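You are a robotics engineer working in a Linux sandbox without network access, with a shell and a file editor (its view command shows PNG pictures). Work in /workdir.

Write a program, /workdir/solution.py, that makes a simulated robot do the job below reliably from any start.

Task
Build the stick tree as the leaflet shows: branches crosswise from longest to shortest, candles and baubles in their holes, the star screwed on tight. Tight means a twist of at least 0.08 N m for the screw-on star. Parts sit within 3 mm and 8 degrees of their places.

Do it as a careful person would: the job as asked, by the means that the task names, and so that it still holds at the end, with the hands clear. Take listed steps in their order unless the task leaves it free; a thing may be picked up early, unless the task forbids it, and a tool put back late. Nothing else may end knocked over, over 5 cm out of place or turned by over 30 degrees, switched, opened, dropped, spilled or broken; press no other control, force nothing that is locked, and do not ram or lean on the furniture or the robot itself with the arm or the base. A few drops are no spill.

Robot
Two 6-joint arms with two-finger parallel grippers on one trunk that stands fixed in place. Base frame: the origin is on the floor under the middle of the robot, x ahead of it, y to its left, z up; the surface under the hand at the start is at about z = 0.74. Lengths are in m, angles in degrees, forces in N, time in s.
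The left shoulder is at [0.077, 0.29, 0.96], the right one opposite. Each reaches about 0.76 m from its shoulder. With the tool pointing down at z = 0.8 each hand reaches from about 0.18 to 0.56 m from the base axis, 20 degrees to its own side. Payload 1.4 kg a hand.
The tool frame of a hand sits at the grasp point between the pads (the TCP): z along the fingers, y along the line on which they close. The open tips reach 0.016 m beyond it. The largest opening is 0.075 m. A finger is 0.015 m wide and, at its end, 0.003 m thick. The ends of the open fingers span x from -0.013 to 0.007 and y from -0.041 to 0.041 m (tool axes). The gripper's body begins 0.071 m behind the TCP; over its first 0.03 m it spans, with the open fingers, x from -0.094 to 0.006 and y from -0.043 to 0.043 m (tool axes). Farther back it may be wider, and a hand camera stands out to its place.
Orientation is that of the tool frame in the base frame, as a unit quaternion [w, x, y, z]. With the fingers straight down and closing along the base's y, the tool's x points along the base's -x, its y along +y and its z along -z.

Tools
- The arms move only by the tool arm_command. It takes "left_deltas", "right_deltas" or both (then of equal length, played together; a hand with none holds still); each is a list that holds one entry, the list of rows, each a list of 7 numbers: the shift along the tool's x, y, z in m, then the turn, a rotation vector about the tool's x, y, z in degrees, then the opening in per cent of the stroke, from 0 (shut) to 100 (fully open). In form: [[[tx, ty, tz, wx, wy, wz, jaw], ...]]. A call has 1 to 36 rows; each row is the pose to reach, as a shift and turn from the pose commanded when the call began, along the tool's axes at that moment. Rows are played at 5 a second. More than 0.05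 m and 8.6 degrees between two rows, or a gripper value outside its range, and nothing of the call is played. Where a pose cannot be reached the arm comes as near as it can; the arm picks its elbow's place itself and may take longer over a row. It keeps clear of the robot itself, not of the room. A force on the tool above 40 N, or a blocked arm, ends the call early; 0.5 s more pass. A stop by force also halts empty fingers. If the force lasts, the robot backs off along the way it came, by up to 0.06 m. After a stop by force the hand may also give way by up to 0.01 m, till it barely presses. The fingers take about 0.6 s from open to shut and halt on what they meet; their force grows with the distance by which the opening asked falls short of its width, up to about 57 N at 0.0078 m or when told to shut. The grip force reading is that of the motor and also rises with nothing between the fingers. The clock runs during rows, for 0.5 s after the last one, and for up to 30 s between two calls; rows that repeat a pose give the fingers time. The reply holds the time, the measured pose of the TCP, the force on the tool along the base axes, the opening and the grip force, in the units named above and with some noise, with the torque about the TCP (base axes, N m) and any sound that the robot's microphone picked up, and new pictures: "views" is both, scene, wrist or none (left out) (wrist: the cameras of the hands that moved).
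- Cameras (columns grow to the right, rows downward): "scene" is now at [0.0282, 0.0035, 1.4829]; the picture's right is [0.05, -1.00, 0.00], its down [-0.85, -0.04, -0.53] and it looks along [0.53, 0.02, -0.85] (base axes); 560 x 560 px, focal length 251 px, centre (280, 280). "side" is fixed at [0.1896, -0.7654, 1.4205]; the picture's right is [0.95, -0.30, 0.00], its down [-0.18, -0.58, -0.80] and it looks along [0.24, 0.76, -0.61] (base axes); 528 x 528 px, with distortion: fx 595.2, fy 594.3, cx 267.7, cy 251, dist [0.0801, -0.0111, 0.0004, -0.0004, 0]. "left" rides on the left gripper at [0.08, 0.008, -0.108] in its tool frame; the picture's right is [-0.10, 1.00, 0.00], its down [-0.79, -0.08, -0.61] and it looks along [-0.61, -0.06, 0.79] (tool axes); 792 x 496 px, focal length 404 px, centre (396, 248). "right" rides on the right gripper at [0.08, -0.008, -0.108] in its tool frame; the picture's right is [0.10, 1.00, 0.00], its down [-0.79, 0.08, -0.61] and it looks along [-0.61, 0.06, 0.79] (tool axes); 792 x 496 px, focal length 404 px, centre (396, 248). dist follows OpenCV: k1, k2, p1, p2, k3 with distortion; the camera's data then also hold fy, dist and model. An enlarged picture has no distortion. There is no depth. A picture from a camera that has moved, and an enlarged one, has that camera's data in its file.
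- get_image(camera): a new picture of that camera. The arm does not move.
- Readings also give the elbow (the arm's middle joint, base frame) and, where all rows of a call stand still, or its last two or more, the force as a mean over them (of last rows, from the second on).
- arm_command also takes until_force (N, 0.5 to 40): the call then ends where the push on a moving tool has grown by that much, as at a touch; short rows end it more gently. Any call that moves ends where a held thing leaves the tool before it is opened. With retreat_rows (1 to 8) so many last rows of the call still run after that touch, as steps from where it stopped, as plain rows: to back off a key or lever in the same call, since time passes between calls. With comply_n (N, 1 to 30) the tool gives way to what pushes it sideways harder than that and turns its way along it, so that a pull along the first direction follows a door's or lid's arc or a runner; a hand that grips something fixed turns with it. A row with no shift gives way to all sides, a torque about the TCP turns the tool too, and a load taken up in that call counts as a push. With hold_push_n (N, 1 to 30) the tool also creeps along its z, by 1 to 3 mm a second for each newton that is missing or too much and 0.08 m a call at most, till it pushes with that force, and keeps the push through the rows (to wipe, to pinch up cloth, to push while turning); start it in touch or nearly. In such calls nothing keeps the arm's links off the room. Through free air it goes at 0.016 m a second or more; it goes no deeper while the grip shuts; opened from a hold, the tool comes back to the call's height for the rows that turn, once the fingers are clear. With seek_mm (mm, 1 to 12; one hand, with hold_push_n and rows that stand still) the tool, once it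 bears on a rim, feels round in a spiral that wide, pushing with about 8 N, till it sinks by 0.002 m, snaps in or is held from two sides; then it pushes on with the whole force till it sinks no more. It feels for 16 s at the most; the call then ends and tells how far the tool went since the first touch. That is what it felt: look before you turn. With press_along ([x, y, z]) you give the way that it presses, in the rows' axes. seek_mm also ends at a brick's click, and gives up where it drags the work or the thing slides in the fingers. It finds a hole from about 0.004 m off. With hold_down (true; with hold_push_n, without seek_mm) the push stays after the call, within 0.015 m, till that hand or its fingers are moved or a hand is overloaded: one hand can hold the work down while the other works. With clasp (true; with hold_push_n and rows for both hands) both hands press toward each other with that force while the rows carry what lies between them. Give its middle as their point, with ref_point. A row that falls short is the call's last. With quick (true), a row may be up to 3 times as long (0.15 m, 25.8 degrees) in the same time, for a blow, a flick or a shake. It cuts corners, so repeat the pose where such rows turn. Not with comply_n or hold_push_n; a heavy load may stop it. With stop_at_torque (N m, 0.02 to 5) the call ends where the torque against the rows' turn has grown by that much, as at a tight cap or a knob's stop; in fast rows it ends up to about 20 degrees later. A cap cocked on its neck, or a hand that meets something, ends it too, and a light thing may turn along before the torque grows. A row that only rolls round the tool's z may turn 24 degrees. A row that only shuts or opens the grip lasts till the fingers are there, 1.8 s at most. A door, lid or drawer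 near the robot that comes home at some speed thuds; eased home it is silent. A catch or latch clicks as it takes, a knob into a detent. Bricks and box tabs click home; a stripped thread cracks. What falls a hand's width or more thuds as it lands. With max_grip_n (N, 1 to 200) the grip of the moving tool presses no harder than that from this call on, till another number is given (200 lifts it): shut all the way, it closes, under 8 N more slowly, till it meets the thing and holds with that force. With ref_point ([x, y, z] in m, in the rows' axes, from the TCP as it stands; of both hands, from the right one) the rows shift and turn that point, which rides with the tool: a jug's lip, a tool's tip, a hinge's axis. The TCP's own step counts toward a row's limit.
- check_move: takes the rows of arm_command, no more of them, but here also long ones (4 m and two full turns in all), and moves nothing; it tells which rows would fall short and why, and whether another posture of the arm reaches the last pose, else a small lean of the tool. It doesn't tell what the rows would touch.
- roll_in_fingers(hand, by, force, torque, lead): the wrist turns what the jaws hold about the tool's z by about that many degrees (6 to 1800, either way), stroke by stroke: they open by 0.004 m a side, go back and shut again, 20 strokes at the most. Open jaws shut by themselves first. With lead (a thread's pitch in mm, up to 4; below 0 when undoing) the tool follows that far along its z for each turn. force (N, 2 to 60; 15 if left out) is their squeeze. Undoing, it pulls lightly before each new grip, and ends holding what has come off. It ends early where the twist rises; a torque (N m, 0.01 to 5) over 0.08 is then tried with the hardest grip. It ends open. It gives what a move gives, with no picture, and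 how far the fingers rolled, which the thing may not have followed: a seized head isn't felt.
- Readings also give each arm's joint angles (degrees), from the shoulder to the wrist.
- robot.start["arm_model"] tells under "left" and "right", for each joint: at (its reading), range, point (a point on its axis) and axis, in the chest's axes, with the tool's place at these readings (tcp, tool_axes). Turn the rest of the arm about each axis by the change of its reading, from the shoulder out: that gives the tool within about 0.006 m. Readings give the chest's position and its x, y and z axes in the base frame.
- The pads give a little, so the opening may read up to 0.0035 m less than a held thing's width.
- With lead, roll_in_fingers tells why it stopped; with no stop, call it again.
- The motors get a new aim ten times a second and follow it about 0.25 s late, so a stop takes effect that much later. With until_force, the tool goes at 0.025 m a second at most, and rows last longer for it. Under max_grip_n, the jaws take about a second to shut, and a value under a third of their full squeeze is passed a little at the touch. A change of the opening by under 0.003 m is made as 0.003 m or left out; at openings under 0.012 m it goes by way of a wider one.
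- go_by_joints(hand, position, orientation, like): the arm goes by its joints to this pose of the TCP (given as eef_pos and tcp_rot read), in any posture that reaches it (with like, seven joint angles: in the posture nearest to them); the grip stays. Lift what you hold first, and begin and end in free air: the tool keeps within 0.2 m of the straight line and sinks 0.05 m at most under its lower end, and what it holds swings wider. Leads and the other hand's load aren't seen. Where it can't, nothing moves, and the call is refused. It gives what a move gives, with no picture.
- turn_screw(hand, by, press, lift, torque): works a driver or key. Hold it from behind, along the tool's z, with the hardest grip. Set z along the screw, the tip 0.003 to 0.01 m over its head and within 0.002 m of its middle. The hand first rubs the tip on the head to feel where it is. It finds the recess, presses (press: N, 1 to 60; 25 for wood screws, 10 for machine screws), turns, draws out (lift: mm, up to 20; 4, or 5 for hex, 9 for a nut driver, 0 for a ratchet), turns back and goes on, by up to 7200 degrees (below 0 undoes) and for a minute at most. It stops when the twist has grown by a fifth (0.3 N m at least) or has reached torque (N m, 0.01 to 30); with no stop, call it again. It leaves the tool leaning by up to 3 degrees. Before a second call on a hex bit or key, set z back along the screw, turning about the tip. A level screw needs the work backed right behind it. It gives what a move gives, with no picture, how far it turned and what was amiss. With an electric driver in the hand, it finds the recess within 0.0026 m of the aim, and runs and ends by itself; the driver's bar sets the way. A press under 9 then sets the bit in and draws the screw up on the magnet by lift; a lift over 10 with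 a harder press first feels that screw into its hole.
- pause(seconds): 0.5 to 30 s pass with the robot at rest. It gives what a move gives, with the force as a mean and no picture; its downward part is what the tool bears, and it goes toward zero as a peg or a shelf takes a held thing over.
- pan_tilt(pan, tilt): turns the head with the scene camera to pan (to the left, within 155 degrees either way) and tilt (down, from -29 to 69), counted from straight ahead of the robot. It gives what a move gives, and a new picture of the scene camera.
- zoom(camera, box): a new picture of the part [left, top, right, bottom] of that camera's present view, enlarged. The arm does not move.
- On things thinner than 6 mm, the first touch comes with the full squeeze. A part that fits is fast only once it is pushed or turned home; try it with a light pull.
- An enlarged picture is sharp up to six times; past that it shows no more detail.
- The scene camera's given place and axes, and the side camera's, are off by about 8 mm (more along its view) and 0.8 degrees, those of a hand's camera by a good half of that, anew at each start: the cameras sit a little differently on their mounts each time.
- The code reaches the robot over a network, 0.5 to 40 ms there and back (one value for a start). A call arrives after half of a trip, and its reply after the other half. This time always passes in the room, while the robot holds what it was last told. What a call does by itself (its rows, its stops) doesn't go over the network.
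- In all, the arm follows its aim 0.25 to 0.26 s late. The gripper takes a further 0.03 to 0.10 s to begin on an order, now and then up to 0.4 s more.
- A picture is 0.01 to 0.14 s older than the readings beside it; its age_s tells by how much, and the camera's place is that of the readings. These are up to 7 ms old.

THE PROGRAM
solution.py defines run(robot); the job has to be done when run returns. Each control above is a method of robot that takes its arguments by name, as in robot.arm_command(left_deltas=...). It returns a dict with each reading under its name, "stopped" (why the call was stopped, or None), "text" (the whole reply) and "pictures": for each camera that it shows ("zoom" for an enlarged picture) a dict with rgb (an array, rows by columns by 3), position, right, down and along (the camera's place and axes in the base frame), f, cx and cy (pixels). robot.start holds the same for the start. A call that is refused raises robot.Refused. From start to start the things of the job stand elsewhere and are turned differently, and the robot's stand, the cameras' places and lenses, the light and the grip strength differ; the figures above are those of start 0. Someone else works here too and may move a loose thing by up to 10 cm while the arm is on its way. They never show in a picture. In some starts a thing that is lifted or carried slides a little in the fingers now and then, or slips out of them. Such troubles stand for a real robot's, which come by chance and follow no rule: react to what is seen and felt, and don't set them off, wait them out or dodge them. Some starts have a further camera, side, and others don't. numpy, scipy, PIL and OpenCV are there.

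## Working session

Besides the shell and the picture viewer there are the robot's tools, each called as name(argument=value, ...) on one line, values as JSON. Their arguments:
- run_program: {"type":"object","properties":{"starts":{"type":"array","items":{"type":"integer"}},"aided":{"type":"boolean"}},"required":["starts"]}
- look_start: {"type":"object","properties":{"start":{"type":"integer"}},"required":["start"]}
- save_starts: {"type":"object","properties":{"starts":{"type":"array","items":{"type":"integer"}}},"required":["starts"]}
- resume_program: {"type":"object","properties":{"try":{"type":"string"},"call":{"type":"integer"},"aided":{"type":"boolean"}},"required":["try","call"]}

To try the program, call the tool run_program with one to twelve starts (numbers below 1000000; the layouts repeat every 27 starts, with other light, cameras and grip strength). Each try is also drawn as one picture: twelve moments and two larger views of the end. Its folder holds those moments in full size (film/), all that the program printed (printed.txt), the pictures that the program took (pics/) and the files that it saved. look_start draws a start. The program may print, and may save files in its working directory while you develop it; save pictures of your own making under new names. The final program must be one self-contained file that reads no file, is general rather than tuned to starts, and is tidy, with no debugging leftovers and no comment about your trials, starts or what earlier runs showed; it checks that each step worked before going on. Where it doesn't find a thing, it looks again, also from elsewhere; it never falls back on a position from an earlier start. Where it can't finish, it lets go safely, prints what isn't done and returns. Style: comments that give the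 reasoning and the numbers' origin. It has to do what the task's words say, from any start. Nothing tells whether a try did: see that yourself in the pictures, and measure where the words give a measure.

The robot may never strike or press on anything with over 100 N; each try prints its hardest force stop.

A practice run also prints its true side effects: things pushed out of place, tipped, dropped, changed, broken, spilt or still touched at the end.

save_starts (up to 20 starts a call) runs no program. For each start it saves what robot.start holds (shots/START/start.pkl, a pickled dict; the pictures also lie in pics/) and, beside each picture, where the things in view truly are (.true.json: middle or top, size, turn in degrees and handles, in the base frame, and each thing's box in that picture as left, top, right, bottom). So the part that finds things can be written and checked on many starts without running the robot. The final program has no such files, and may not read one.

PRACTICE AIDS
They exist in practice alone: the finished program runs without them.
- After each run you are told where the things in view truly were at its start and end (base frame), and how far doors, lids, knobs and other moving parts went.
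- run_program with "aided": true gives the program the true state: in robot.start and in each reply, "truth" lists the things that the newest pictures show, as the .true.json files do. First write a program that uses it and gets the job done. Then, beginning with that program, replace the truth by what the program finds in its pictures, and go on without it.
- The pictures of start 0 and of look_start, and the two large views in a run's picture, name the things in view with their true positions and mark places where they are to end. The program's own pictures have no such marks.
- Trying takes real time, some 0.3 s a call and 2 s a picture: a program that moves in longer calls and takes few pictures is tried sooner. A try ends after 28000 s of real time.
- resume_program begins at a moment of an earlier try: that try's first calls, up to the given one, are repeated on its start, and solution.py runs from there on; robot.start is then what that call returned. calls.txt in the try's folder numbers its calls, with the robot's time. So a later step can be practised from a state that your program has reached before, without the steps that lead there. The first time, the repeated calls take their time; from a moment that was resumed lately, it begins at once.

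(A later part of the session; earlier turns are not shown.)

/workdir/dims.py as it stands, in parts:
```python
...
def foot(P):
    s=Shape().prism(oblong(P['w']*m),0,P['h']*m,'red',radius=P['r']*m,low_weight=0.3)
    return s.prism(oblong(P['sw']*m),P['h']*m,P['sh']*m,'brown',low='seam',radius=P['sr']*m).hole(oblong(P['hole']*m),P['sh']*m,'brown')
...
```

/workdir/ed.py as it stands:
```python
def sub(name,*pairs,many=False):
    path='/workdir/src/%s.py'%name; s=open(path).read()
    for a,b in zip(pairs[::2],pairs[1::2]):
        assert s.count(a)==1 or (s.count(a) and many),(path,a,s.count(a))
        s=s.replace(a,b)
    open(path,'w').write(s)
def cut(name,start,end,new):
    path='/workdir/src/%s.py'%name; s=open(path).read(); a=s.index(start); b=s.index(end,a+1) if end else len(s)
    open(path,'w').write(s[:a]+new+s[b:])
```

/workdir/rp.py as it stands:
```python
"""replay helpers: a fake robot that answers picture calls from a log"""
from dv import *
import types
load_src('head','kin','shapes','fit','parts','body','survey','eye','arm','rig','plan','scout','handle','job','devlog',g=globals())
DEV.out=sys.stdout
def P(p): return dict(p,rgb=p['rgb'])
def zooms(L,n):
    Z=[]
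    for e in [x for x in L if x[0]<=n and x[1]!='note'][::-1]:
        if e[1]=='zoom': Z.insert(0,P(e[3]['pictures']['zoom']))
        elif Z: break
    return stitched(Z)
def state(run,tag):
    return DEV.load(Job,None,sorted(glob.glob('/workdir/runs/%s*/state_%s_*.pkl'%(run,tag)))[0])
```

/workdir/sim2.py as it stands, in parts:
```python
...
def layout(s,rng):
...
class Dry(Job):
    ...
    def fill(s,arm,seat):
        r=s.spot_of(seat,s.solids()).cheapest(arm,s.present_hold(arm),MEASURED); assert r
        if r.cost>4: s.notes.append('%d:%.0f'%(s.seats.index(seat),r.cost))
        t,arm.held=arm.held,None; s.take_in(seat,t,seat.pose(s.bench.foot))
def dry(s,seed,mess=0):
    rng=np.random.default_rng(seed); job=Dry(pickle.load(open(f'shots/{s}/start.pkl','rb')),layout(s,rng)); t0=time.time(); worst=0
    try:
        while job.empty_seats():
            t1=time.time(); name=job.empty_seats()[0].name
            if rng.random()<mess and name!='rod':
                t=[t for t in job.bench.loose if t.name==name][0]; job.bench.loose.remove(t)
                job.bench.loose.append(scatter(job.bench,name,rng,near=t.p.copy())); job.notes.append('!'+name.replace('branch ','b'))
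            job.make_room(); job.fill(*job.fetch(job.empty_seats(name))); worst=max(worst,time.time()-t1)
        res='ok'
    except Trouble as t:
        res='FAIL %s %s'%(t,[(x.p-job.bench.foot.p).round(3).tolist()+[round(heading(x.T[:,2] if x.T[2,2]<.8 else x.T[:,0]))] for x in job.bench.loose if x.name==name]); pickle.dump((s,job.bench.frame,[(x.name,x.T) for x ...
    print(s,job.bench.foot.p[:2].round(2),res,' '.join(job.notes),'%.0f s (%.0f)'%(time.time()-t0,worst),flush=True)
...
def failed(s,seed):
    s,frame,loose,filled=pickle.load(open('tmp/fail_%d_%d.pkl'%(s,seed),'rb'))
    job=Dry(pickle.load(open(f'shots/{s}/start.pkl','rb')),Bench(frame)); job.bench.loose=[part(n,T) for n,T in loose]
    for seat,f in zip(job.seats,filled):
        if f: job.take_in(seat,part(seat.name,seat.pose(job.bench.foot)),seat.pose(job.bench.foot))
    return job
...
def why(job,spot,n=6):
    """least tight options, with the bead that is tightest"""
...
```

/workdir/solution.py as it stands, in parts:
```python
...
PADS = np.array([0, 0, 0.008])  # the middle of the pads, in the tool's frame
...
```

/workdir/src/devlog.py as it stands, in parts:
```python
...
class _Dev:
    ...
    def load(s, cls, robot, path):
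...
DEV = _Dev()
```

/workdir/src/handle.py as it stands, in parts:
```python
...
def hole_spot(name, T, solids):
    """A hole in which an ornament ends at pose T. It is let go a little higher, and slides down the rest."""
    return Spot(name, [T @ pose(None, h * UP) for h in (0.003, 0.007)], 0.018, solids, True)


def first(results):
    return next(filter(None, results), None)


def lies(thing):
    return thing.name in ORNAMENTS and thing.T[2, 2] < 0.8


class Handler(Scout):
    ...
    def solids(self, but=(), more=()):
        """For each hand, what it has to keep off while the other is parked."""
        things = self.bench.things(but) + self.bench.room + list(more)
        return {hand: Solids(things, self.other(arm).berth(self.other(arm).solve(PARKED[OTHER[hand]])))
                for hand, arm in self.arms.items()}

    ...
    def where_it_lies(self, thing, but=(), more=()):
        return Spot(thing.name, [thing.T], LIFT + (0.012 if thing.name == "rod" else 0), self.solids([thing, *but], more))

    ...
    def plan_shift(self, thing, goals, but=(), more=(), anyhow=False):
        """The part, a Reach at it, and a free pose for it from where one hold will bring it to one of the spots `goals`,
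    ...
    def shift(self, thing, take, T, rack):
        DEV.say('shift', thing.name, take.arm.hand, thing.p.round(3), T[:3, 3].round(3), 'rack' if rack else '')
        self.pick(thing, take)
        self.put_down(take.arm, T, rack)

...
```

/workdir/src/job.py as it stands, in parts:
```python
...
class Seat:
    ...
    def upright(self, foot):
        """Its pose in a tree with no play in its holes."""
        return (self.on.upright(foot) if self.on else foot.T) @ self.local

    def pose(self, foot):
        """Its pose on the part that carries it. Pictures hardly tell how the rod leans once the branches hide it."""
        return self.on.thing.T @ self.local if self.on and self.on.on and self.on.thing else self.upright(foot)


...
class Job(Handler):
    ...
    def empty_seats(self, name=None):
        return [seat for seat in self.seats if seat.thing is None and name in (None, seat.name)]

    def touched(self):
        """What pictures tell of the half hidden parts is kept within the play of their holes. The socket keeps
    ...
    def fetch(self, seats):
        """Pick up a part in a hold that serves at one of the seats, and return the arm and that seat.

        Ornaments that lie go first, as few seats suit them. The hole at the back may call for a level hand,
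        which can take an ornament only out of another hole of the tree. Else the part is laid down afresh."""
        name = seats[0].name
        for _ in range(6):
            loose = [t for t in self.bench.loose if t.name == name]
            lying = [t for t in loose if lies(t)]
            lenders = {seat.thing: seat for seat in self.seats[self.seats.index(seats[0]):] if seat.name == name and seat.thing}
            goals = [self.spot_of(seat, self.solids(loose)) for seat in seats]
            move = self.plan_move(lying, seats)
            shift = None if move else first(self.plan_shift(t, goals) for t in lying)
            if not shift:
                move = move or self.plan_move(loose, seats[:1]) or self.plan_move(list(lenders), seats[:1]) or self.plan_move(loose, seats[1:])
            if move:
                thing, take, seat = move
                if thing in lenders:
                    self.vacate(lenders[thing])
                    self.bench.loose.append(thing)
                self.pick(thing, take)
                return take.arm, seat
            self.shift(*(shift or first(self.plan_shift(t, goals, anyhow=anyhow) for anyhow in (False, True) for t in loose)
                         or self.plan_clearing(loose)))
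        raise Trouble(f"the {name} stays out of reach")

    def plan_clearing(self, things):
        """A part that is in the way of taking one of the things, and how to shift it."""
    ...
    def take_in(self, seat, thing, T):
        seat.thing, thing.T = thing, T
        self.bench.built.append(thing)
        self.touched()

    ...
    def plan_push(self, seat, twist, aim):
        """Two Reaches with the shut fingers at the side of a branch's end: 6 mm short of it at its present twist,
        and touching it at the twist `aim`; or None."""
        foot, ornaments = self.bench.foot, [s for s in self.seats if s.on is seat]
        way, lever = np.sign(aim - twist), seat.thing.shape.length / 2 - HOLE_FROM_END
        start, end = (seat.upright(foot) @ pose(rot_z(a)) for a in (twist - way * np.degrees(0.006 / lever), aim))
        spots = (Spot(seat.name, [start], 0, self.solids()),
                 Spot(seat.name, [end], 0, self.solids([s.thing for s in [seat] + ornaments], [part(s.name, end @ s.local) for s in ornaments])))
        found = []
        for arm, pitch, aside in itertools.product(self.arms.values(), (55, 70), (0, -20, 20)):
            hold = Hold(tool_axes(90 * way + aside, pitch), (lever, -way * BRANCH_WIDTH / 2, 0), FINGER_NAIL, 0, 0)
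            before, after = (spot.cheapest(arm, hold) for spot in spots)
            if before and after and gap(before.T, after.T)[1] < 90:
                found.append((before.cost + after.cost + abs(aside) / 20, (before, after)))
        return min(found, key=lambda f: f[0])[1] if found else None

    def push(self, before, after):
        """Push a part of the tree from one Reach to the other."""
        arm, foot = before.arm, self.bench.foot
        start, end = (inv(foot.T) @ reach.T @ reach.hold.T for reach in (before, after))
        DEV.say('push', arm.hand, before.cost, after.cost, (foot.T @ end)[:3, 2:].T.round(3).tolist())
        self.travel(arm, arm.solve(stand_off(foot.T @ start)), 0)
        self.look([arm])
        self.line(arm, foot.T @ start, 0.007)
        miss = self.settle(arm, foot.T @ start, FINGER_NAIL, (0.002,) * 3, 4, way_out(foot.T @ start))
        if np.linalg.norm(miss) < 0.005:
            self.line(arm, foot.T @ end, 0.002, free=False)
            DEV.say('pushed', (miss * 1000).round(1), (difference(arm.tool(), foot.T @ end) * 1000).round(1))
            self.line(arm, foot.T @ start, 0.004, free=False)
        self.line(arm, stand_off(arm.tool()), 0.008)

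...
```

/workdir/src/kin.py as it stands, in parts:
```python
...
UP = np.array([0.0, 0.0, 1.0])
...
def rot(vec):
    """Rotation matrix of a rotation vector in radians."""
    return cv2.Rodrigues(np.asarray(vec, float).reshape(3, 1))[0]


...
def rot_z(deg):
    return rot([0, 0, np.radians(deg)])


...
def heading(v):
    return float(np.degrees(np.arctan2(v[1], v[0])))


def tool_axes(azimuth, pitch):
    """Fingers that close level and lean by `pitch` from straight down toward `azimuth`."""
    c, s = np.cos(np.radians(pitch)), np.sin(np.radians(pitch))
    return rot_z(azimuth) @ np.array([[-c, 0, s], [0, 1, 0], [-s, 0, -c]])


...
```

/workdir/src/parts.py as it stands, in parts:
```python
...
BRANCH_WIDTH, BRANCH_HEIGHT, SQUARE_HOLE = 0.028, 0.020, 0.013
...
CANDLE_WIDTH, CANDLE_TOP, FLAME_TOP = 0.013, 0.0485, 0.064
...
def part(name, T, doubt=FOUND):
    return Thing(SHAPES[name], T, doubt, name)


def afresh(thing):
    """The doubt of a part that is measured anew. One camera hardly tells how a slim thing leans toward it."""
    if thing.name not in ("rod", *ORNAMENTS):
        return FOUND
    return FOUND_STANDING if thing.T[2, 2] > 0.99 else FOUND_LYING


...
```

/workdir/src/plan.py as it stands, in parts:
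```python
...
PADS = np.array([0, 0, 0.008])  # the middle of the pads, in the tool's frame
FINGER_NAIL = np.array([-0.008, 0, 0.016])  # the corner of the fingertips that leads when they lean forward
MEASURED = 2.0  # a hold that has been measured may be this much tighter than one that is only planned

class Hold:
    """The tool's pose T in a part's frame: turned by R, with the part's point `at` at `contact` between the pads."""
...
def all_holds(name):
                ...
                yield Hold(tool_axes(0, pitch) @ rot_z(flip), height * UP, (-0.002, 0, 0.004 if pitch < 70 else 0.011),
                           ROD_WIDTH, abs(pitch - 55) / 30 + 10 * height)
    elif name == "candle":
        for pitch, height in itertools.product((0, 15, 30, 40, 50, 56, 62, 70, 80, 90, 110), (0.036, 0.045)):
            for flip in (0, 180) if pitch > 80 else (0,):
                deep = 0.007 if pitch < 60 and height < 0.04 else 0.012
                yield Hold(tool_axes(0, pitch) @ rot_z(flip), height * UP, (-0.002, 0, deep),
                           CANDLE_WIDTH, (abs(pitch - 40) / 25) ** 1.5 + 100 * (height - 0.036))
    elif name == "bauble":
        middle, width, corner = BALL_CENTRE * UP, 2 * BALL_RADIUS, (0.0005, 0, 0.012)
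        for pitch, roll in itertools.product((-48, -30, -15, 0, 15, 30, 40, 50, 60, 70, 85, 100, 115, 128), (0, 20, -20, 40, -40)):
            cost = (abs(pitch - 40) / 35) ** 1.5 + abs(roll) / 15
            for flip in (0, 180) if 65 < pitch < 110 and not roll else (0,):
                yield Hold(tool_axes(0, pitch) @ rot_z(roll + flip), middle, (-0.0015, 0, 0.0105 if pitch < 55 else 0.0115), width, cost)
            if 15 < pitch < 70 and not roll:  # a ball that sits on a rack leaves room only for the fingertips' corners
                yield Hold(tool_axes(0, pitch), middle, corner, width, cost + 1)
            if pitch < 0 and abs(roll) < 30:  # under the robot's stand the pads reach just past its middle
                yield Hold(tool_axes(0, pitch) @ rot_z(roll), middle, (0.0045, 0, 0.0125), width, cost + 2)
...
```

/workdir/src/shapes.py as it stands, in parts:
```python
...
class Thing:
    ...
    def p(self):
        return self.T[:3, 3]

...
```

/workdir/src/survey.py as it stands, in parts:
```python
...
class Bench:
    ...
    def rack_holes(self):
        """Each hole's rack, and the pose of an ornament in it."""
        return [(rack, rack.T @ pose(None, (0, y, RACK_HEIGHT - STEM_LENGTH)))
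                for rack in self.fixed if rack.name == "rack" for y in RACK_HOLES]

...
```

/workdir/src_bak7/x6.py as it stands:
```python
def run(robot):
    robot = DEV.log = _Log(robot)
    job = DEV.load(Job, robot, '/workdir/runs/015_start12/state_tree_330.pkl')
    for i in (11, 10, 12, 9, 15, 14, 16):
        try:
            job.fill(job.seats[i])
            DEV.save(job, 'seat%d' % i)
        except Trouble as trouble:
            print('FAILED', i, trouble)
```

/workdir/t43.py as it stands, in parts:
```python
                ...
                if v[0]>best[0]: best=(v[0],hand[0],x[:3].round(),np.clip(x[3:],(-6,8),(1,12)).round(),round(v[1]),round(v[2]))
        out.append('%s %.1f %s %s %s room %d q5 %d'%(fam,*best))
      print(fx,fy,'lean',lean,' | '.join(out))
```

```bash
cd /workdir; export OMP_NUM_THREADS=1; cat > t118.py <<'E'
from sim2 import *
for s in (0,3,5,6,10,18,19,23,26):
    job=Dry(pickle.load(open(f'shots/{s}/start.pkl','rb')),layout(s,np.random.default_rng(0))); job.bench.loose=[]
    for seat in job.seats: job.take_in(seat,part(seat.name,seat.pose(job.bench.foot)),seat.pose(job.bench.foot))
    out=[]
    for k,tw in ((1,-6),(1,1.5),(2,-3),(2,1.5),(5,-2.5),(6,-2.5),(6,2.5)):
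        for seat in job.seats[1:9]: seat.thing.T=seat.upright(job.bench.foot)@pose(rot_z(tw if job.seats.index(seat)>=k else 0))
        job.touched()
        r=job.plan_push(job.seats[k],tw,0)
        out.append('%d%s:'%(k,'-+'[tw>0])+('NO' if not r else '%s %.1f %s'%(r[0].arm.hand[0],r[0].cost+r[1].cost,((r[1].T@r[1].hold.T)[:2,3]-job.bench.foot.p[:2]).round(2).tolist())))
    print(s,job.bench.foot.p[:2],' '.join(out))
E
python t118.py; cat src/x6.py; ls runs/031_start59/*n18* runs/031_start67/*n18* runs/031_start58/*n18*
```

```text
0 [0.449 0.   ] 1-:r 2.6 [-0.03, -0.12] 1+:l 2.6 [-0.03, 0.11] 2-:l 3.3 [-0.1, 0.03] 2+:r 3.0 [-0.1, -0.03] 5-:r 2.7 [-0.03, -0.06] 6-:l 2.7 [-0.06, 0.03] 6+:r 2.7 [-0.06, -0.03]
3 [0.449 0.05 ] 1-:r 2.6 [-0.03, -0.12] 1+:l 2.6 [-0.03, 0.11] 2-:l 3.5 [-0.1, 0.03] 2+:r 2.8 [-0.1, -0.03] 5-:l 2.6 [-0.03, -0.06] 6-:r 3.6 [0.05, -0.03] 6+:r 2.5 [-0.06, -0.03]
5 [0.399 0.05 ] 1-:r 4.7 [-0.03, -0.12] 1+:l 3.6 [-0.03, 0.11] 2-:r 3.4 [0.1, -0.03] 2+:r 2.6 [-0.1, -0.03] 5-:l 2.9 [-0.03, -0.06] 6-:r 3.3 [0.05, -0.03] 6+:r 2.5 [-0.06, -0.03]
6 [ 0.399 -0.1  ] 1-:r 4.8 [-0.03, -0.12] 1+:l 2.6 [-0.03, 0.12] 2-:l 2.6 [-0.1, 0.03] 2+:l 3.0 [0.1, 0.03] 5-:r 2.8 [-0.03, -0.06] 6-:l 3.1 [-0.05, 0.03] 6+:l 2.9 [0.05, 0.03]
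10 [0.399 0.05 ] 1-:r 4.7 [-0.03, -0.12] 1+:l 3.6 [-0.03, 0.11] 2-:r 3.4 [0.1, -0.03] 2+:r 2.6 [-0.1, -0.03] 5-:l 2.9 [-0.03, -0.06] 6-:r 3.3 [0.05, -0.03] 6+:r 2.5 [-0.06, -0.03]
18 [ 0.499 -0.05 ] 1-:r 3.4 [-0.03, -0.11] 1+:l 2.6 [-0.03, 0.11] 2-:l 3.2 [-0.1, 0.03] 2+:r 3.3 [-0.1, -0.03] 5-:r 2.2 [-0.03, -0.06] 6-:l 2.7 [-0.06, 0.03] 6+:r 3.0 [-0.06, -0.03]
19 [0.499 0.   ] 1-:r 3.5 [-0.03, -0.11] 1+:l 2.5 [-0.03, 0.11] 2-:l 3.4 [-0.1, 0.03] 2+:r 3.1 [-0.1, -0.03] 5-:r 2.4 [-0.03, -0.06] 6-:l 2.8 [-0.06, 0.03] 6+:r 2.8 [-0.06, -0.03]
23 [0.349 0.05 ] 1-:NO 1+:NO 2-:r 3.2 [0.1, -0.03] 2+:r 2.6 [-0.1, -0.03] 5-:NO 6-:r 3.0 [0.05, -0.03] 6+:r 3.2 [-0.05, -0.03]
26 [ 0.449 -0.05 ] 1-:r 2.7 [-0.03, -0.12] 1+:l 2.6 [-0.03, 0.11] 2-:l 3.1 [-0.1, 0.03] 2+:r 3.2 [-0.1, -0.03] 5-:r 2.5 [-0.03, -0.06] 6-:l 2.5 [-0.06, 0.03] 6+:l 3.6 [0.05, 0.03]
def run(robot):
    robot = DEV.log = _Log(robot)
    job = DEV.load(Job, robot, '/workdir/runs/025_start0/state_n17_1250.pkl')
    try:
        job.build()
        print('DONE')
    except (Trouble, robot.Refused) as trouble:
        print('FAILED', trouble, [s.name for s in job.empty_seats()])
    job.leave()
runs/031_start58/state_n18_717.pkl
runs/031_start58/state_n18_948.pkl
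runs/031_start59/state_n18_655.pkl
runs/031_start59/state_n18_876.pkl
runs/031_start67/state_n18_697.pkl
runs/031_start67/state_n18_912.pkl
```

```bash
cd /workdir; export OMP_NUM_THREADS=1; python - <<'E'
from ed import *
sub('job','''(55, 70), (0, -20, 20)):
            hold = Hold(tool_axes(90 * way + aside, pitch), (lever, -way * BRANCH_WIDTH / 2, 0), FINGER_NAIL, 0, 0)
''','''(55, 70), range(-90, 91, 30)):
            corner = -0.008, -0.003 * np.sign(aside), 0.016  # that of the fingertips which leads
            hold = Hold(tool_axes(90 * way + aside, pitch), (lever, -way * BRANCH_WIDTH / 2, 0), corner, 0, 0)
''','abs(aside) / 20','abs(aside) / 60','foot.T @ start, FINGER_NAIL,','foot.T @ start, PADS,')
sub('plan','''FINGER_NAIL = np.array([-0.008, 0, 0.016])  # the corner of the fingertips that leads when they lean forward
''','')
E
sed -i 's/(0,3,5,6,10,18,19,23,26)/(0,5,18,23)/' t118.py; python t118.py; cat src/devlog.py | sed -n 1,59p | cut -c1-170
```

```text
0 [0.449 0.   ] 1-:r 2.4 [-0.03, -0.12] 1+:l 2.6 [-0.03, 0.11] 2-:l 2.4 [-0.11, 0.03] 2+:r 2.4 [-0.11, -0.03] 5-:r 2.2 [-0.03, -0.07] 6-:l 2.4 [-0.06, 0.03] 6+:r 2.4 [-0.06, -0.03]
5 [0.399 0.05 ] 1-:r 2.7 [-0.03, -0.12] 1+:l 2.8 [-0.03, 0.12] 2-:l 2.8 [-0.11, 0.03] 2+:r 2.6 [-0.1, -0.03] 5-:r 2.2 [-0.03, -0.07] 6-:l 2.5 [-0.06, 0.03] 6+:r 2.3 [-0.06, -0.03]
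18 [ 0.499 -0.05 ] 1-:r 2.3 [-0.03, -0.12] 1+:l 2.6 [-0.03, 0.11] 2-:l 2.3 [-0.11, 0.03] 2+:r 2.4 [-0.11, -0.03] 5-:r 2.2 [-0.03, -0.06] 6-:l 2.3 [-0.06, 0.03] 6+:r 2.5 [-0.06, -0.03]
23 [0.349 0.05 ] 1-:r 3.2 [-0.03, -0.13] 1+:l 3.8 [-0.03, 0.13] 2-:r 3.2 [0.1, -0.03] 2+:r 2.6 [-0.1, -0.03] 5-:r 3.0 [-0.03, -0.08] 6-:r 3.0 [0.05, -0.03] 6+:r 2.3 [-0.06, -0.03]
import pickle as _pk, time as _tm
class _Log:
    """Development only: keeps every call and reply."""
    def __init__(s, robot):
        s._r = robot; s.start = robot.start; s.Refused = robot.Refused; s.n = 0; s.t0 = _tm.time(); s.most = 150 * 60
        s.part = 0; s.f = open('log00.pkl', 'wb'); s._w('start', {}, robot.start)
    def _w(s, name, kw, r, wall=0):
        r = dict(r); P = {}
        for c, p in (r.get('pictures') or {}).items():
            p = dict(p); p['jpg'] = cv2.imencode('.jpg', p.pop('rgb'), [cv2.IMWRITE_JPEG_QUALITY, 95, cv2.IMWRITE_JPEG_SAMPLING_FACTOR, cv2.IMWRITE_JPEG_SAMPLING_FACTOR_4
        r['pictures'] = P; r['wall'] = wall; r['cpu'] = _tm.process_time()
        _pk.dump((s.n, name, kw, r), s.f); s.f.flush()
        if s.f.tell() > 30e6: s.f.close(); s.part += 1; s.f = open('log%02d.pkl' % s.part, 'wb')
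    def note(s, tag, **kw):
        _pk.dump((s.n, 'note', dict(kw, tag=tag), {}), s.f); s.f.flush()
    def __getattr__(s, name):
        fn = getattr(s._r, name)
        def call(**kw):
            if _tm.time() - s.t0 > s.most: raise TimeoutError('dev limit')
            t = _tm.time(); r = fn(**kw); s.n += 1; s._w(name, kw, r, _tm.time() - t); return r
        return call
np.set_printoptions(precision=4, suppress=True, linewidth=170)
class _Dev:
    log = None; k = 0; out = None
    def say(s, *a):
        if s.out is None: s.out = open('dev.txt', 'w')
        print('[%d]' % (s.log.n if s.log else 0), *a, file=s.out, flush=True)
    def look(s, rig, views, traces):
        rec = []
        for v in views:
            pts = []
            for t in traces:
                if t.view is v and t.n:
                    uv = v.project(apply(t.thing.T, t.local))[0]; pts.append(np.column_stack([uv, (t.trust > 0.2) & (abs(t.misfit()[0]) < 1.5)]).astype(np.float32))
            rec.append((v.camera.name, np.vstack(pts) if pts else np.zeros((0, 3)), v.camera.T.copy()))
        things = {id(t.thing): t.thing for t in traces if t.n}
        if s.log: s.log.note('look', views=rec, things=[(t.name, t.T.copy(), t.seen, t.score) for t in things.values()])
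    def save(s, job, tag):
        def th(t): return None if t is None else (t.name, t.T, t.doubt, {k: v for k, v in t.__dict__.items() if k not in ('shape', 'carrier')})
        A = {h: {k: (th(v) if k == 'held' else v) for k, v in a.__dict__.items()} for h, a in job.arms.items()}
        st = dict(arms=A, frame=job.bench.frame, card=job.bench.room[2].T, foot=th(job.bench.foot), loose=[th(t) for t in job.bench.loose], built=[th(t) for t in job.benc
        _pk.dump(st, open('state_%s_%d.pkl' % (tag, s.log.n + s.base), 'wb')); s.say('saved', tag, s.log.n + s.base)
    base = 0
    def load(s, cls, robot, path):
        st = _pk.load(open(path, 'rb')); job = cls.__new__(cls); job.robot = robot; job.rng = np.random.default_rng(2); s.base = int(path.split('_')[-1][:-4])
        def th(x):
            if x is None: return None
            t = Thing(SHAPES.get(x[0]), x[1]); t.__dict__.update(x[3]); t.votes = t.votes if isinstance(t.votes, dict) else {}; return t
        job.arms = {}
        for h, d in st['arms'].items():
            a = Arm.__new__(Arm); a.__dict__.update(d); a.held = th(d['held']); job.arms[h] = a
            if len(a.model) == 30:
                m = MODEL_MEAN * 0; m[:18] = a.model[:18]; m[FRAME] = a.model[18:24]; m[MOUNT] = a.model[24:]; a.model = m; a.doubt = MODEL_DOUBT * 0.003; a.adopt()
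        job.bench = Bench(st['frame']); job.bench.room.append(leaflet_card(st.get('card', st['frame'] @ pose(None, (0.2, 0.2, -0.009))))); job.bench.foot = th(st['foot'])
        job.bench.room[1].T = blend(*(a.base for a in job.arms.values()), 0.5)
        job.head = th(st['head']); job.head_lens = st['lens']; job.seats = leaflet(); job.safe = {}; job.tight = st["extra"].get("tight", False)
        for x, i in zip(job.seats, st.get('seats', range(len(job.bench.built)))): x.thing = None if i is None else job.bench.built[i]
        return job
DEV = _Dev()
```

```bash
cd /workdir; grep -n "def spare" -B1 -A26 src/arm.py; grep -n "body_margin" src/*.py; grep -n "def robot_stand" -A10 src/parts.py; ls -d runs/*start23 runs/*start50; grep -h -o "[^.;]*robot's body[^.;]*" runs/*/calls.txt | sort | uniq -c | sort -rn | head -5
```

```text
172-
173:    def spare(self, read):
174-        """How much closer (m) to the robot's body the hand may be commanded."""
175-        return gap_to_body(moved_beads(forward(self.hand, read), hand_beads(self.hand, 0.035))) - self.body_margin
176-
177-    def room(self, q):
178-        """Degrees left to the nearest joint limit, or like figures for the robot's body: its last 8 mm count as 4 to 3."""
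179-        if q is None:
180-            return -90.0
181-        room = room_in_joints(q - self.model[OFFSET])
182-        if room > -5 and (room < 15 or forward(self.hand, q)[0, 3] < BODY_CORNER[0] + 0.22):
183-            read = self.motors(q, 1)
184-            spare = 1000 * self.spare(read)
185-            room = min(room_in_joints(read), elbow_bend(q) - 12, max(spare - 4, 3 + spare / 8), 3 + spare)
186-        return room
187-
188-    def carried(self, opening=None, held=True):
189-        """The beads of the hand, and of what it holds, in the tool's frame."""
190-        beads = hand_beads(self.hand, self.opening if opening is None else opening)
191-        return np.vstack([beads, moved_beads(self.grip, self.held.shape.beads)]) if held and self.held else beads
192-
193-    def beads(self, q=None, carried=None):
194-        return moved_beads(self.base, arm_beads(self.hand, self.q if q is None else q,
195-                                                self.carried() if carried is None else carried))
196-
197-    def berth(self, q=None, carried=None):
198-        """The beads that the other arm keeps off. The robot's own check takes the links for some 25 mm thicker."""
199-        beads = self.beads(q, carried)
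src/arm.py:89:        self.body_margin = 0.006  # the robot keeps its commands 5 mm off its body
src/arm.py:175:        return gap_to_body(moved_beads(forward(self.hand, read), hand_beads(self.hand, 0.035))) - self.body_margin
src/rig.py:70:            arm.body_margin += 0.003 * ("robot's body" in reply["text"])
155:def robot_stand():
156-    """The plate that the arms stand on, and the post of the head."""
157-    s = Shape().box((0.26, 0.94), 0.82, 0.895, (0.035, 0)).post(0.09, 0.85, 1.6).post(0.2, 1.4, 1.62, (0.02, 0))
158-    s.lump(list(itertools.product((-0.095, 0.168), (-0.47, 0.47), (0.82, 0.895))))
159-    return Thing(s, np.eye(4), name="stand")
runs/007_start23
runs/028_start50
```

```bash
cd /workdir; export OMP_NUM_THREADS=1; grep -n "def gap_to_body" -B3 -A12 src/body.py; grep -n "BODY_CORNER =" src/*.py; grep -v -E "travel|settle|camera|held" runs/028_start50/dev.txt | cut -c1-130 | tail -14; sed -n 1,60p sim2.py | cut -c1-190
```

```text
40-    return np.vstack([finger, finger * (1, -1, 1, 1), PALM[hand]])
41-
42-
43:def gap_to_body(beads):
44-    """The robot also keeps a hand 70 mm from the axis of the column under each shoulder."""
45-    x, y, z = abs(beads[:, :3]).T
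46-    box = np.linalg.norm(np.maximum(abs(beads[:, :3]) - BODY_CORNER, 0), axis=1)
47-    column = np.linalg.norm([x - SHOULDER_X, y - SHOULDER_Y, np.maximum(z - SHOULDER_Z, 0)], axis=0) - 0.07
48-    return float((np.minimum(box, column) - beads[:, 3]).min())
49-
50-
51-def link_weights():
52-    """The links' beads as mixtures of shoulder, elbow, forearm's root, wrist, hand's root and the motor that
53-    stands out from there, with their radii."""
54-    spans = ((0, 1, 6, 0.042), (1, 2, 2, 0.05), (2, 3, 7, 0.04), (3, 4, 2, 0.045), (4, 5, 3, 0.036))
55-    rows = [(np.eye(6)[a] * (1 - s) + np.eye(6)[b] * s, r) for a, b, n, r in spans for s in np.linspace(0, 1, n)]
src/body.py:5:BODY_CORNER = np.array([0.16, 0.431, 0.85])  # of the box that the robot keeps its commands out of, as check_move tells it
[31] calib right True unsure 0.6 moved (0.0023117127799995394, 0.3913866061771224)
[33] calib right True unsure 0.7 moved (0.0006276774400137684, 0.11630518660653746)
[35] calib right True unsure 0.6 moved (0.0009704893514863466, 0.15957788059747396)
[37] calib right True unsure 0.6 moved (0.0006150242318022647, 0.0925381029103852)
[39] calib right True unsure 0.5 moved (0.0002880784138635727, 0.06213481946213589)
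[41] calib right True unsure 0.6 moved (0.0005357484430737592, 0.1031166711773384)
[43] calib right True unsure 0.6 moved (0.0004887447496526691, 0.07488586752189985)
[44] saved awake 44
[46] examine bauble [0.433 0.433 0.747] 0.89 19 up 1.00 False
[49] examine bauble [ 0.348 -0.322  0.747] 1.00 18 up 1.00 False
[51] examine bauble [ 0.168 -0.148  0.738] 0.94 18 up 1.00 True
[55] examine bauble [ 0.166 -0.147  0.739] 0.98 21 up 1.00 False
[55] saved seen 55
[58] T1 1798974660.2727115
"""offline: the planning logic alone, on the saved layouts"""
from rp import *
import time, io
def layout(s,rng):
    T={}
    for c in ('scene','left','right','side'):
        try: d=json.load(open(f'shots/{s}/pics/000_{c}.true.json'))
        except: continue
        for t in d['things']: T[(t['name'],tuple(t['centre']))]=t
    T=list(T.values()); rod=[t for t in T if 'rod' in t['name']][0]
    F=pose(None,np.array([*rod['centre'][:2],0.749])-[0.125,0.075,0]); b=Bench(F); b.room.append(leaflet_card(F@{**pickle.load(open('tmp/cards.pkl','rb')),23:pose(None,(.25,.2,-.009)),25:pos
    b.loose.append(part('rod',b.fixed[0].T.copy()))
    for i in (0,1,6,7): b.loose.append(part('candle',b.rack_holes()[i][1]))
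    for t in T:
        c=np.array(t['centre'])
        if 'branch' in t['name']:
            k=int(np.argmin(abs(np.array(BRANCH_LENGTHS)-t['size'][0]))); R=rot_z(t['yaw'])
            if t['tilt']>1: R=max((R@rot(np.radians(t['tilt'])*np.array([np.cos(a),np.sin(a),0])) for a in np.radians(np.arange(0,360,3))),key=lambda R:Solids([b.fixed[3],b.room[0]]).gap(mov
            b.loose.append(part('branch %d'%(k+1),pose(R,c)))
        if 'bauble' in t['name']:
            R,h=resting('bauble') if t['tilt']>30 else (np.eye(3),0)
            R=rot_z(rng.uniform(0,360))@R; p=c-R[:,2]*0.0155; p[2]=b.floor(c)+h
            b.loose.append(part('bauble',pose(R,p)))
    for name in b.missing(KIT): b.loose.append(scatter(b,name,rng,name=='bauble'))
    return b
def scatter(b,name,rng,stand=False,near=None):
    while True:
        R,h=(np.eye(3),0) if stand else resting(name)
        R=rot_z(rng.uniform(0,360))@R
        p=b.frame[:3,3]+(rng.uniform(-.17,.18),rng.uniform(-.4,.4),0) if near is None else near+(*rng.uniform(-.07,.07,2),0)
        p[2]=b.floor(p)+h
        t=part(name,pose(R,p-R@SHAPES[name].bounds[0]*(1,1,0))); B=moved_beads(t.T,t.shape.beads)
        if len({b.floor(x) for x in B[:,:3]})==1 and 0.23<p[0]<0.58 and Solids([x for x in b.things() if x.name!='board']).gap(B)>0.01: return t
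class Dry(Job):
    def __init__(s,start,bench):
        s.robot=types.SimpleNamespace(start=start,Refused=KeyError); Job.__init__(s,s.robot); s.bench=bench; s.notes=[]
    def pick(s,thing,reach):
        s.bench.loose.remove(thing); reach.arm.held=thing; reach.arm.grip=inv(reach.hold.T); reach.arm.opening=reach.hold.width-0.001
    def put_down(s,arm,T,rack):
        t=arm.held; r=s.resting_spot(t,T,rack).cheapest(arm,s.present_hold(arm),MEASURED); assert r
        arm.held=None; t.T=r.T if not rack else pose(r.T[:3,:3],T[:3,3]); t.T=pose(t.T[:3,:3],T[:3,3]); s.bench.loose.append(t); s.notes.append('mv:'+t.name.replace('branch ','b')+('R' if ra
    def fill(s,arm,seat):
        r=s.spot_of(seat,s.solids()).cheapest(arm,s.present_hold(arm),MEASURED); assert r
        if r.cost>4: s.notes.append('%d:%.0f'%(s.seats.index(seat),r.cost))
        t,arm.held=arm.held,None; s.take_in(seat,t,seat.pose(s.bench.foot))
def dry(s,seed,mess=0):
    rng=np.random.default_rng(seed); job=Dry(pickle.load(open(f'shots/{s}/start.pkl','rb')),layout(s,rng)); t0=time.time(); worst=0
    try:
        while job.empty_seats():
            t1=time.time(); name=job.empty_seats()[0].name
            if rng.random()<mess and name!='rod':
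                t=[t for t in job.bench.loose if t.name==name][0]; job.bench.loose.remove(t)
                job.bench.loose.append(scatter(job.bench,name,rng,near=t.p.copy())); job.notes.append('!'+name.replace('branch ','b'))
            job.make_room(); job.fill(*job.fetch(job.empty_seats(name))); worst=max(worst,time.time()-t1)
        res='ok'
    except Trouble as t:
        res='FAIL %s %s'%(t,[(x.p-job.bench.foot.p).round(3).tolist()+[round(heading(x.T[:,2] if x.T[2,2]<.8 else x.T[:,0]))] for x in job.bench.loose if x.name==name]); pickle.dump((s,job.b
    print(s,job.bench.foot.p[:2].round(2),res,' '.join(job.notes),'%.0f s (%.0f)'%(time.time()-t0,worst),flush=True)
if __name__=='__main__':
    DEV.out=io.StringIO()
```

```bash
cd /workdir; grep FAIL tmp/sim2_200.txt | cut -c1-170; grep -c " ok " tmp/sim2_200.txt; grep -h "slipped out\|is not where it was" runs/02[5-9]*/dev.txt runs/03*/dev.txt | sed 's/.*TROUBLE//' | sort | uniq -c; grep -H "slipped out" runs/02[5-9]*/dev.txt runs/03*/dev.txt | cut -c6-90; sed -n 60,90p sim2.py | cut -c1-220
```

```text
1 [0.45 0.  ] FAIL there is no way to take the candle [[0.035, -0.116, 0.006, -15]] mv:star !b7 !candle 9:8 !candle 17 s (4)
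5 [0.4  0.05] FAIL there is no way to take the candle [[0.116, 0.112, 0.006, -171]] mv:b8 mv:baubleR !b5 !b8 mv:b8 !candle !candle 77 s (25)
7 [ 0.4  -0.05] FAIL there is no way to take the candle [[0.083, 0.103, 0.006, 21]] mv:star !b5 !candle 28 s (8)
8 [ 0.4  -0.05] FAIL there is no way to take the bauble [[0.175, -0.183, -0.009, 128]] mv:b8 mv:star !b4 !b6 43 s (9)
9 [ 0.45 -0.05] FAIL there is no way to take the candle [[0.076, 0.213, 0.006, -115]] !b2 !b4 9:5 !candle 17 s (4)
11 [ 0.4  -0.05] FAIL there is no way to take the candle [[0.207, 0.158, -0.003, 150]] mv:b2 !b3 !candle 60 s (15)
12 [0.45 0.  ] FAIL there is no way to take the candle [[0.036, 0.129, 0.006, 26]] mv:baubleR mv:baubleR !b3 mv:b7 9:5 !candle 47 s (18)
18 [ 0.5  -0.05] FAIL there is no way to take the candle [[0.071, 0.243, 0.006, -123]] 9:7 !candle !candle 81 s (48)
19 [0.5 0. ] FAIL there is no way to take the candle [[0.036, -0.126, 0.006, -47]] mv:baubleR mv:baubleR !b2 9:9 !candle 46 s (19)
20 [0.4  0.05] FAIL there is no way to take the candle [[0.075, 0.223, 0.006, -112]] mv:star !b1 mv:b2 !candle 81 s (26)
21 [ 0.4 -0.1] FAIL there is no way to take the candle [[0.069, 0.149, 0.006, -29], [0.165, 0.205, -0.003, -79]] mv:b5 mv:baubleR !candle !candle 57 s (17)
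23 [0.35 0.05] FAIL there is no way to take the candle [[0.151, 0.218, -0.003, 22]] mv:b3 mv:baubleR !b3 mv:b3 !b4 mv:b7 mv:b8 !candle 93 s (24)
24 [0.45 0.05] FAIL there is no way to take the bauble [[-0.159, 0.157, -0.005, -165]] mv:b3 !b3 !b8 9:5 !candle 11:5 13:7 77 s (16)
25 [ 0.5  -0.05] FAIL there is no way to take the candle [[0.033, 0.233, 0.006, -36], [0.06, -0.093, 0.006, -62]] mv:baubleR !b3 !candle 9:7 !candle !candle 32 s (8)
13
     17  the bauble is not where it was
      1  the branch 1 is not where it was
      2  the branch 3 is not where it was
      1  the branch 3 slipped out of the fingers
      3  the branch 5 is not where it was
      1  the branch 5 slipped out of the fingers
      1  the branch 6 slipped out of the fingers
      1  the branch 8 is not where it was
      1  the rod is not where it was
      2  the star slipped out of the fingers
029_start36/dev.txt:[168] TROUBLE the branch 3 slipped out of the fingers
029_start51/dev.txt:[234] TROUBLE the branch 5 slipped out of the fingers
030_start33/dev.txt:[606] TROUBLE the star slipped out of the fingers
030_start41/dev.txt:[250] TROUBLE the branch 6 slipped out of the fingers
031_start39/dev.txt:[699] TROUBLE the star slipped out of the fingers
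    DEV.out=io.StringIO()
    for s in eval(sys.argv[1]): dry(s,s+int(sys.argv[2]),float(sys.argv[3]))
def failed(s,seed):
    s,frame,loose,filled=pickle.load(open('tmp/fail_%d_%d.pkl'%(s,seed),'rb'))
    job=Dry(pickle.load(open(f'shots/{s}/start.pkl','rb')),Bench(frame)); job.bench.loose=[part(n,T) for n,T in loose]
    for seat,f in zip(job.seats,filled):
        if f: job.take_in(seat,part(seat.name,seat.pose(job.bench.foot)),seat.pose(job.bench.foot))
    return job
def desc(tool):
    z=tool[:3,2]; return 'az%4.0f p%3.0f ytilt%3.0f'%(wrap(heading(tool[:3,1])-90),np.degrees(np.arccos(-z[2]))*(-1 if tool[2,0]>0.01 else 1),np.degrees(np.arcsin(tool[2,1])))
def why(job,spot,n=6):
    """least tight options, with the bead that is tightest"""
    R=[]
    for hold in holds(spot.name):
        for arm in job.arms.values():
            for T,rank in spot.poses:
                tool=T@hold.T
                if tool[2,2]>0.2: continue
                qs=[arm.solve(x) for x in (tool,stand_off(tool),shifted(tool,spot.lift*UP))]; room=min(map(arm.room,qs))
                if room<-2: continue
                carried=hand_beads(arm.hand,hold.width+0.0012); worst=None
                    B=arm.beads(q,carried); t=arm.tool(q); need=np.minimum(0.0008+0.035*np.linalg.norm(B[:,:3]-t[:3,3],axis=1),0.01); g=spot.solids[arm.hand].gaps(B); i=np.argmin(g/need)
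                    if worst is None or g[i]/need[i]<worst[0]: worst=(g[i]/need[i],k,g[i],(apply(inv(t),B[i,:3])*1000).round(),B[i,:3].round(3))
                R.append((min(worst[0],room/6),arm.hand,desc(tool),'room %.0f'%room,'hc %.1f rank %d'%(hold.cost,rank),(hold.T[:3,3]*1000).round(),'g/need %.2f at%d gap %.4f'%worst[:3],worst[3],worst[4],np.degrees(qs[int
    for r in sorted(R,key=lambda r:-r[0])[:n]: print('  ',*r[1:])
```

```bash
cd /workdir; export OMP_NUM_THREADS=1; grep -n -i "candle" src/parts.py | cut -c1-200; python - <<'E'
from ed import *
sub('plan','''    elif name == "bauble":
        middle''','''        # One that lies crosswise to every way a hand can come is taken end to end, and laid down afresh.
        for contact in (-0.001, 0, 0.012), (0.002, 0, 0.0125):
            yield Hold(rot([np.pi / 2, 0, 0]), CANDLE_LENGTH / 2 * UP, contact, CANDLE_LENGTH, 7 + 300 * contact[0], False)
    elif name == "bauble":
        middle''')
E
```

```text
6:ORNAMENTS = ("candle", "bauble")
7:ORNAMENT_ON = {0: "candle", 1: "candle", 4: "bauble", 5: "bauble"}  # by the branch's level, as on the leaflet
12:CANDLE_WIDTH, CANDLE_TOP, FLAME_TOP = 0.013, 0.0485, 0.064
61:def candle_shape():
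62:    s = stem_shape().prism(circle(CANDLE_WIDTH), STEM_LENGTH, CANDLE_TOP, "white", smooth=True)
63:    s.prism(circle(0.0045), CANDLE_TOP, 0.054, "flame", taper=1.5, smooth=True, low=None, high=None)
65:    return s.post(CANDLE_WIDTH, STEM_LENGTH, CANDLE_TOP).post(0.007, CANDLE_TOP, FLAME_TOP)
89:SHAPES = {"foot": foot_shape(), "rod": rod_shape(), "candle": candle_shape(), "bauble": bauble_shape(), "star": star_shape()}
122:    return {"rod": (LYING, ROD_WIDTH / 2), "candle": (LYING, CANDLE_WIDTH / 2),
```

```bash
cd /workdir; sed -n 1,22p src/parts.py; grep -n "def candle_shape" -A8 src/parts.py
```

```text
# ---------------------------------------------------------------- the kit
# Sizes are measured from enlarged pictures of the parts. Each part's z is its upright direction.

BRANCH_LENGTHS = (0.250, 0.225, 0.200, 0.175, 0.150, 0.125, 0.100, 0.075)
BRANCH_WIDTH, BRANCH_HEIGHT, SQUARE_HOLE = 0.028, 0.020, 0.013
ORNAMENTS = ("candle", "bauble")
ORNAMENT_ON = {0: "candle", 1: "candle", 4: "bauble", 5: "bauble"}  # by the branch's level, as on the leaflet
ROUND_HOLE, HOLE_FROM_END = 0.0067, 0.011
SOCKET_TOP, SOCKET_DEPTH, PLATE_HEIGHT, BOARD_HEIGHT = 0.060, 0.040, 0.020, 0.009
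ROD_WIDTH, ROD_SHAFT, ROD_NECK, ROD_LENGTH = 0.012, 0.198, 0.202, 0.212
STEM_WIDTH, STEM_LENGTH, CHAMFER = 0.006, 0.013, 0.0013
CANDLE_WIDTH, CANDLE_TOP, FLAME_TOP = 0.013, 0.0485, 0.064
BALL_RADIUS, BALL_CENTRE = 0.0095, 0.0217
STAR_OUTER, STAR_INNER, STAR_TIP, STAR_THICKNESS, STAR_CENTRE = 0.0282, 0.0139, 0.0015, 0.012, 0.034
STAR_SPAN, STAR_TIPS = 0.0548, 0.0427  # across the level pair of tips, and their height over the sleeve's mouth
SLEEVE_WIDTH, SLEEVE_SLIDE, STAR_SEAT = 0.016, 0.0042, 0.0014  # its way over the stud to the thread; its last height over the top branch
RACK_HEIGHT, RACK_HOLES = 0.0147, (-0.0825, -0.0275, 0.0275, 0.0825)


def foot_shape():
    s = Shape().prism(oblong(0.114), 0, PLATE_HEIGHT, "red", radius=0.003, low_weight=0.3)
    s.prism(oblong(0.0378), PLATE_HEIGHT, SOCKET_TOP, "brown", low="seam", radius=0.0003)
61:def candle_shape():
62-    s = stem_shape().prism(circle(CANDLE_WIDTH), STEM_LENGTH, CANDLE_TOP, "white", smooth=True)
63-    s.prism(circle(0.0045), CANDLE_TOP, 0.054, "flame", taper=1.5, smooth=True, low=None, high=None)
64-    s.prism(circle(0.0068), 0.054, FLAME_TOP, "flame", taper=0.25, smooth=True, low=None, high=None)
65-    return s.post(CANDLE_WIDTH, STEM_LENGTH, CANDLE_TOP).post(0.007, CANDLE_TOP, FLAME_TOP)
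66-
67-
68-def bauble_shape():
69-    s = stem_shape().ball((0, 0, BALL_CENTRE), BALL_RADIUS, "red")
```

```bash
cd /workdir; export OMP_NUM_THREADS=1; sed -i 's/CANDLE_LENGTH/FLAME_TOP/g' src/plan.py; cat > t125.py <<'E'
from sim2 import *
DEV.out=io.StringIO()
for s in eval(sys.argv[1]):
    job=failed(s,200+s); t0=time.time(); name=job.empty_seats()[0].name
    try:
        while job.empty_seats(name): job.fill(*job.fetch(job.empty_seats(name)))
        print(s,'ok',job.notes,'%.0f'%(time.time()-t0),flush=True)
    except Trouble as t:
        print(s,'FAIL',t,job.notes,'%.0f'%(time.time()-t0),flush=True)
E
(python t125.py "(1,5,7,9,11,12)" > tmp/o1.txt &) ; timeout 560 python t125.py "(18,19,20,21,23,25)"; sleep 10; cat tmp/o1.txt
```

```text
18 FAIL there is no way to take the candle [] 6
19 FAIL there is no way to take the candle [] 5
20 FAIL there is no way to take the candle [] 8
21 FAIL there is no way to take the candle ['mv:candle'] 63
23 FAIL the candle stays out of reach ['mv:candle', 'mv:candle', 'mv:candle', 'mv:candle', 'mv:candle', 'mv:candle'] 432
25 FAIL there is no way to take the candle [] 9
1 FAIL there is no way to take the candle [] 5
5 FAIL there is no way to take the candle [] 7
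7 ok ['mv:candle', '12:7'] 35
9 FAIL there is no way to take the candle [] 6
11 FAIL there is no way to take the candle [] 7
12 ok ['mv:candle', '12:5'] 34
```

```bash
cd /workdir; export OMP_NUM_THREADS=1; cat > t126.py <<'E'
from sim2 import *
DEV.out=io.StringIO()
for s in eval(sys.argv[1]):
    job=failed(s,200+s); name=job.empty_seats()[0].name
    for t in job.bench.loose:
        if t.name==name and lies(t):
            print(s,t.p.round(3),(t.p-job.bench.foot.p).round(3),round(heading(t.T[:,2])),[job.seats.index(x) for x in job.empty_seats(name)]); why(job,job.where_it_lies(t),2)
E
python t126.py "(1,9,20,11,23)" | cut -c1-170
```

```text
1 [ 0.484 -0.116  0.756] [ 0.035 -0.116  0.006] -15 [12]
   right az -15 p 15 ytilt 15 room 32 hc 2.8 rank 0 [-12.   0.  34.] g/need 0.19 at0 gap 0.0003 [-7. -9. 14.] [ 0.521 -0.135  0.751] [ 13.  57.  30. -34.  13. -28.]
   right az -15 p 15 ytilt 15 room 27 hc 3.7 rank 0 [-12.   0.  43.] g/need 0.19 at0 gap 0.0003 [-7. -9. 14.] [ 0.53  -0.137  0.751] [ 13.  62.  37. -32.  13. -29.]
9 [0.525 0.163 0.756] [0.076 0.213 0.006] -115 [12]
   left az-115 p 20 ytilt  0 room 20 hc 4.7 rank 0 [-11.   0.  30.] g/need 0.61 at0 gap 0.0009 [ 3.  9. 14.] [0.52  0.13  0.752] [-17.  57.  31. -22. -20. -98.]
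   left az  65 p-20 ytilt  0 room 17 hc 5.6 rank 0 [-12.   0.  43.] g/need 0.59 at0 gap 0.0009 [-7.  9. 14.] [0.5   0.13  0.752] [ -9.  64.  39. -19. -19.  73.]
20 [0.474 0.273 0.756] [0.075 0.223 0.006] -112 [12]
   left az-112 p 20 ytilt  0 room 9 hc 4.7 rank 0 [-11.   0.  30.] g/need 0.61 at0 gap 0.0009 [ 3.  9. 14.] [0.47  0.24  0.752] [  -5.   41.    2.  -32.  -19. -109.]
   left az-112 p 20 ytilt  0 room 11 hc 5.6 rank 0 [-11.   0.  39.] g/need 0.61 at0 gap 0.0009 [ 3.  9. 14.] [0.467 0.232 0.752] [  -6.   40.    1.  -33.  -19. -107.]
11 [0.606 0.108 0.746] [ 0.207  0.158 -0.003] 150 [12]
   right az 150 p 30 ytilt-30 room -0 hc 3.7 rank 0 [-12.   0.  43.] g/need -1.85 at0 gap -0.0034 [-26.  11. -10.] [0.536 0.125 0.76 ] [ 41.  80.  64. -44.   9. 106.]
   right az  60 p 45 ytilt  0 room -1 hc 7.6 rank 0 [-2. 12. 32.] g/need -1.99 at0 gap -0.0199 [ -21.   51. -307.] [ 0.429 -0.032  0.989] [ 36.  81.  65. -58.  17.  17.]
23 [0.5   0.268 0.746] [ 0.151  0.218 -0.003] 22 [12]
   left az  22 p  0 ytilt  0 room 17 hc 2.8 rank 0 [-12.   0.  34.] g/need 1.74 at0 gap 0.0025 [-7.  9. 14.] [0.535 0.291 0.744] [ -0.  66.  47. -19.   0.  22.]
   left az  22 p  0 ytilt  0 room 8 hc 3.7 rank 0 [-12.   0.  43.] g/need 1.74 at0 gap 0.0025 [-7.  9. 14.] [0.543 0.294 0.744] [ -0.  70.  55. -15.   0.  22.]
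```

```bash
cd /workdir; export OMP_NUM_THREADS=1; python - <<'E'
from ed import *
sub('plan','''        # One that lies crosswise to every way a hand can come is taken end to end, and laid down afresh.
        for contact in (-0.001, 0, 0.012), (0.002, 0, 0.0125):
            yield Hold(rot([np.pi / 2, 0, 0]), FLAME_TOP / 2 * UP, contact, FLAME_TOP, 7 + 300 * contact[0], False)
''','''        # One that lies awkwardly is taken with the fingertips' corners, or end to end, and laid down afresh.
        for lean, end in itertools.product((0, 20, 35, 50), (1, -1)):
            yield Hold(tool_axes(0, 90 + end * lean) @ rot_z(90 - 90 * end), FLAME_TOP / 2 * UP, (0.0015, 0, 0.0137), CANDLE_WIDTH, 6)
        yield Hold(rot([np.pi / 2, 0, 0]), FLAME_TOP / 2 * UP, (0.0015, 0, 0.0127), FLAME_TOP, 9, False)
''')
sub('job','''            self.shift(*(shift or first(self.plan_shift(t, goals, anyhow=anyhow) for anyhow in (False, True) for t in loose)
                         or self.plan_clearing(loose)))
''','''            racks = [hole_spot(name, T, self.solids(lying)) for _, T in self.bench.rack_holes() if lying]
            self.shift(*(shift or first(self.plan_shift(t, goals) for t in loose if t not in lying)
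                         or first(self.plan_shift(t, racks, anyhow=True) for t in loose) or self.plan_clearing(loose)))
''')
E
(timeout 550 python t125.py "(1,5,7,9,11,12,25)" > tmp/o1.txt &) ; timeout 550 python t125.py "(18,19,20,21,23)"; sleep 20; cat tmp/o1.txt
```

```text
18 ok ['mv:candle', '12:5'] 32
19 FAIL there is no way to take the candle [] 5
20 ok ['mv:candle', '12:6'] 55
21 ok ['mv:candle', 'mv:candle', '12:8'] 116
1 ok ['mv:candle'] 33
5 FAIL there is no way to take the candle [] 7
7 ok ['mv:candle', '12:4'] 35
9 ok ['mv:candle', '12:6'] 37
11 ok ['12:4'] 3
12 ok ['mv:candle', '12:5'] 40
25 FAIL there is no way to take the candle ['mv:candle'] 46
```

```bash
cd /workdir; pgrep -af python | cut -c1-100; grep -n "lies awkwardly" -A4 src/plan.py; grep -n "racks = " -A3 src/job.py; grep -n "def plan_push" src/job.py; grep -n "feels round" src/handle.py
```

```text
35:        # One that lies awkwardly is taken with the fingertips' corners, or end to end, and laid down afresh.
36-        for lean, end in itertools.product((0, 20, 35, 50), (1, -1)):
37-            yield Hold(tool_axes(0, 90 + end * lean) @ rot_z(90 - 90 * end), FLAME_TOP / 2 * UP, (0.0015, 0, 0.0137), CANDLE_WIDTH, 6)
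38-        yield Hold(rot([np.pi / 2, 0, 0]), FLAME_TOP / 2 * UP, (0.0015, 0, 0.0127), FLAME_TOP, 9, False)
39-    elif name == "bauble":
142:            racks = [hole_spot(name, T, self.solids(lying)) for _, T in self.bench.rack_holes() if lying]
143-            self.shift(*(shift or first(self.plan_shift(t, goals) for t in loose if t not in lying)
144-                         or first(self.plan_shift(t, racks, anyhow=True) for t in loose) or self.plan_clearing(loose)))
145-        raise Trouble(f"the {name} stays out of reach")
317:    def plan_push(self, seat, twist, aim):
168:        # After two misses it feels round, first along the watching camera's line of sight, where the pictures tell least.
```

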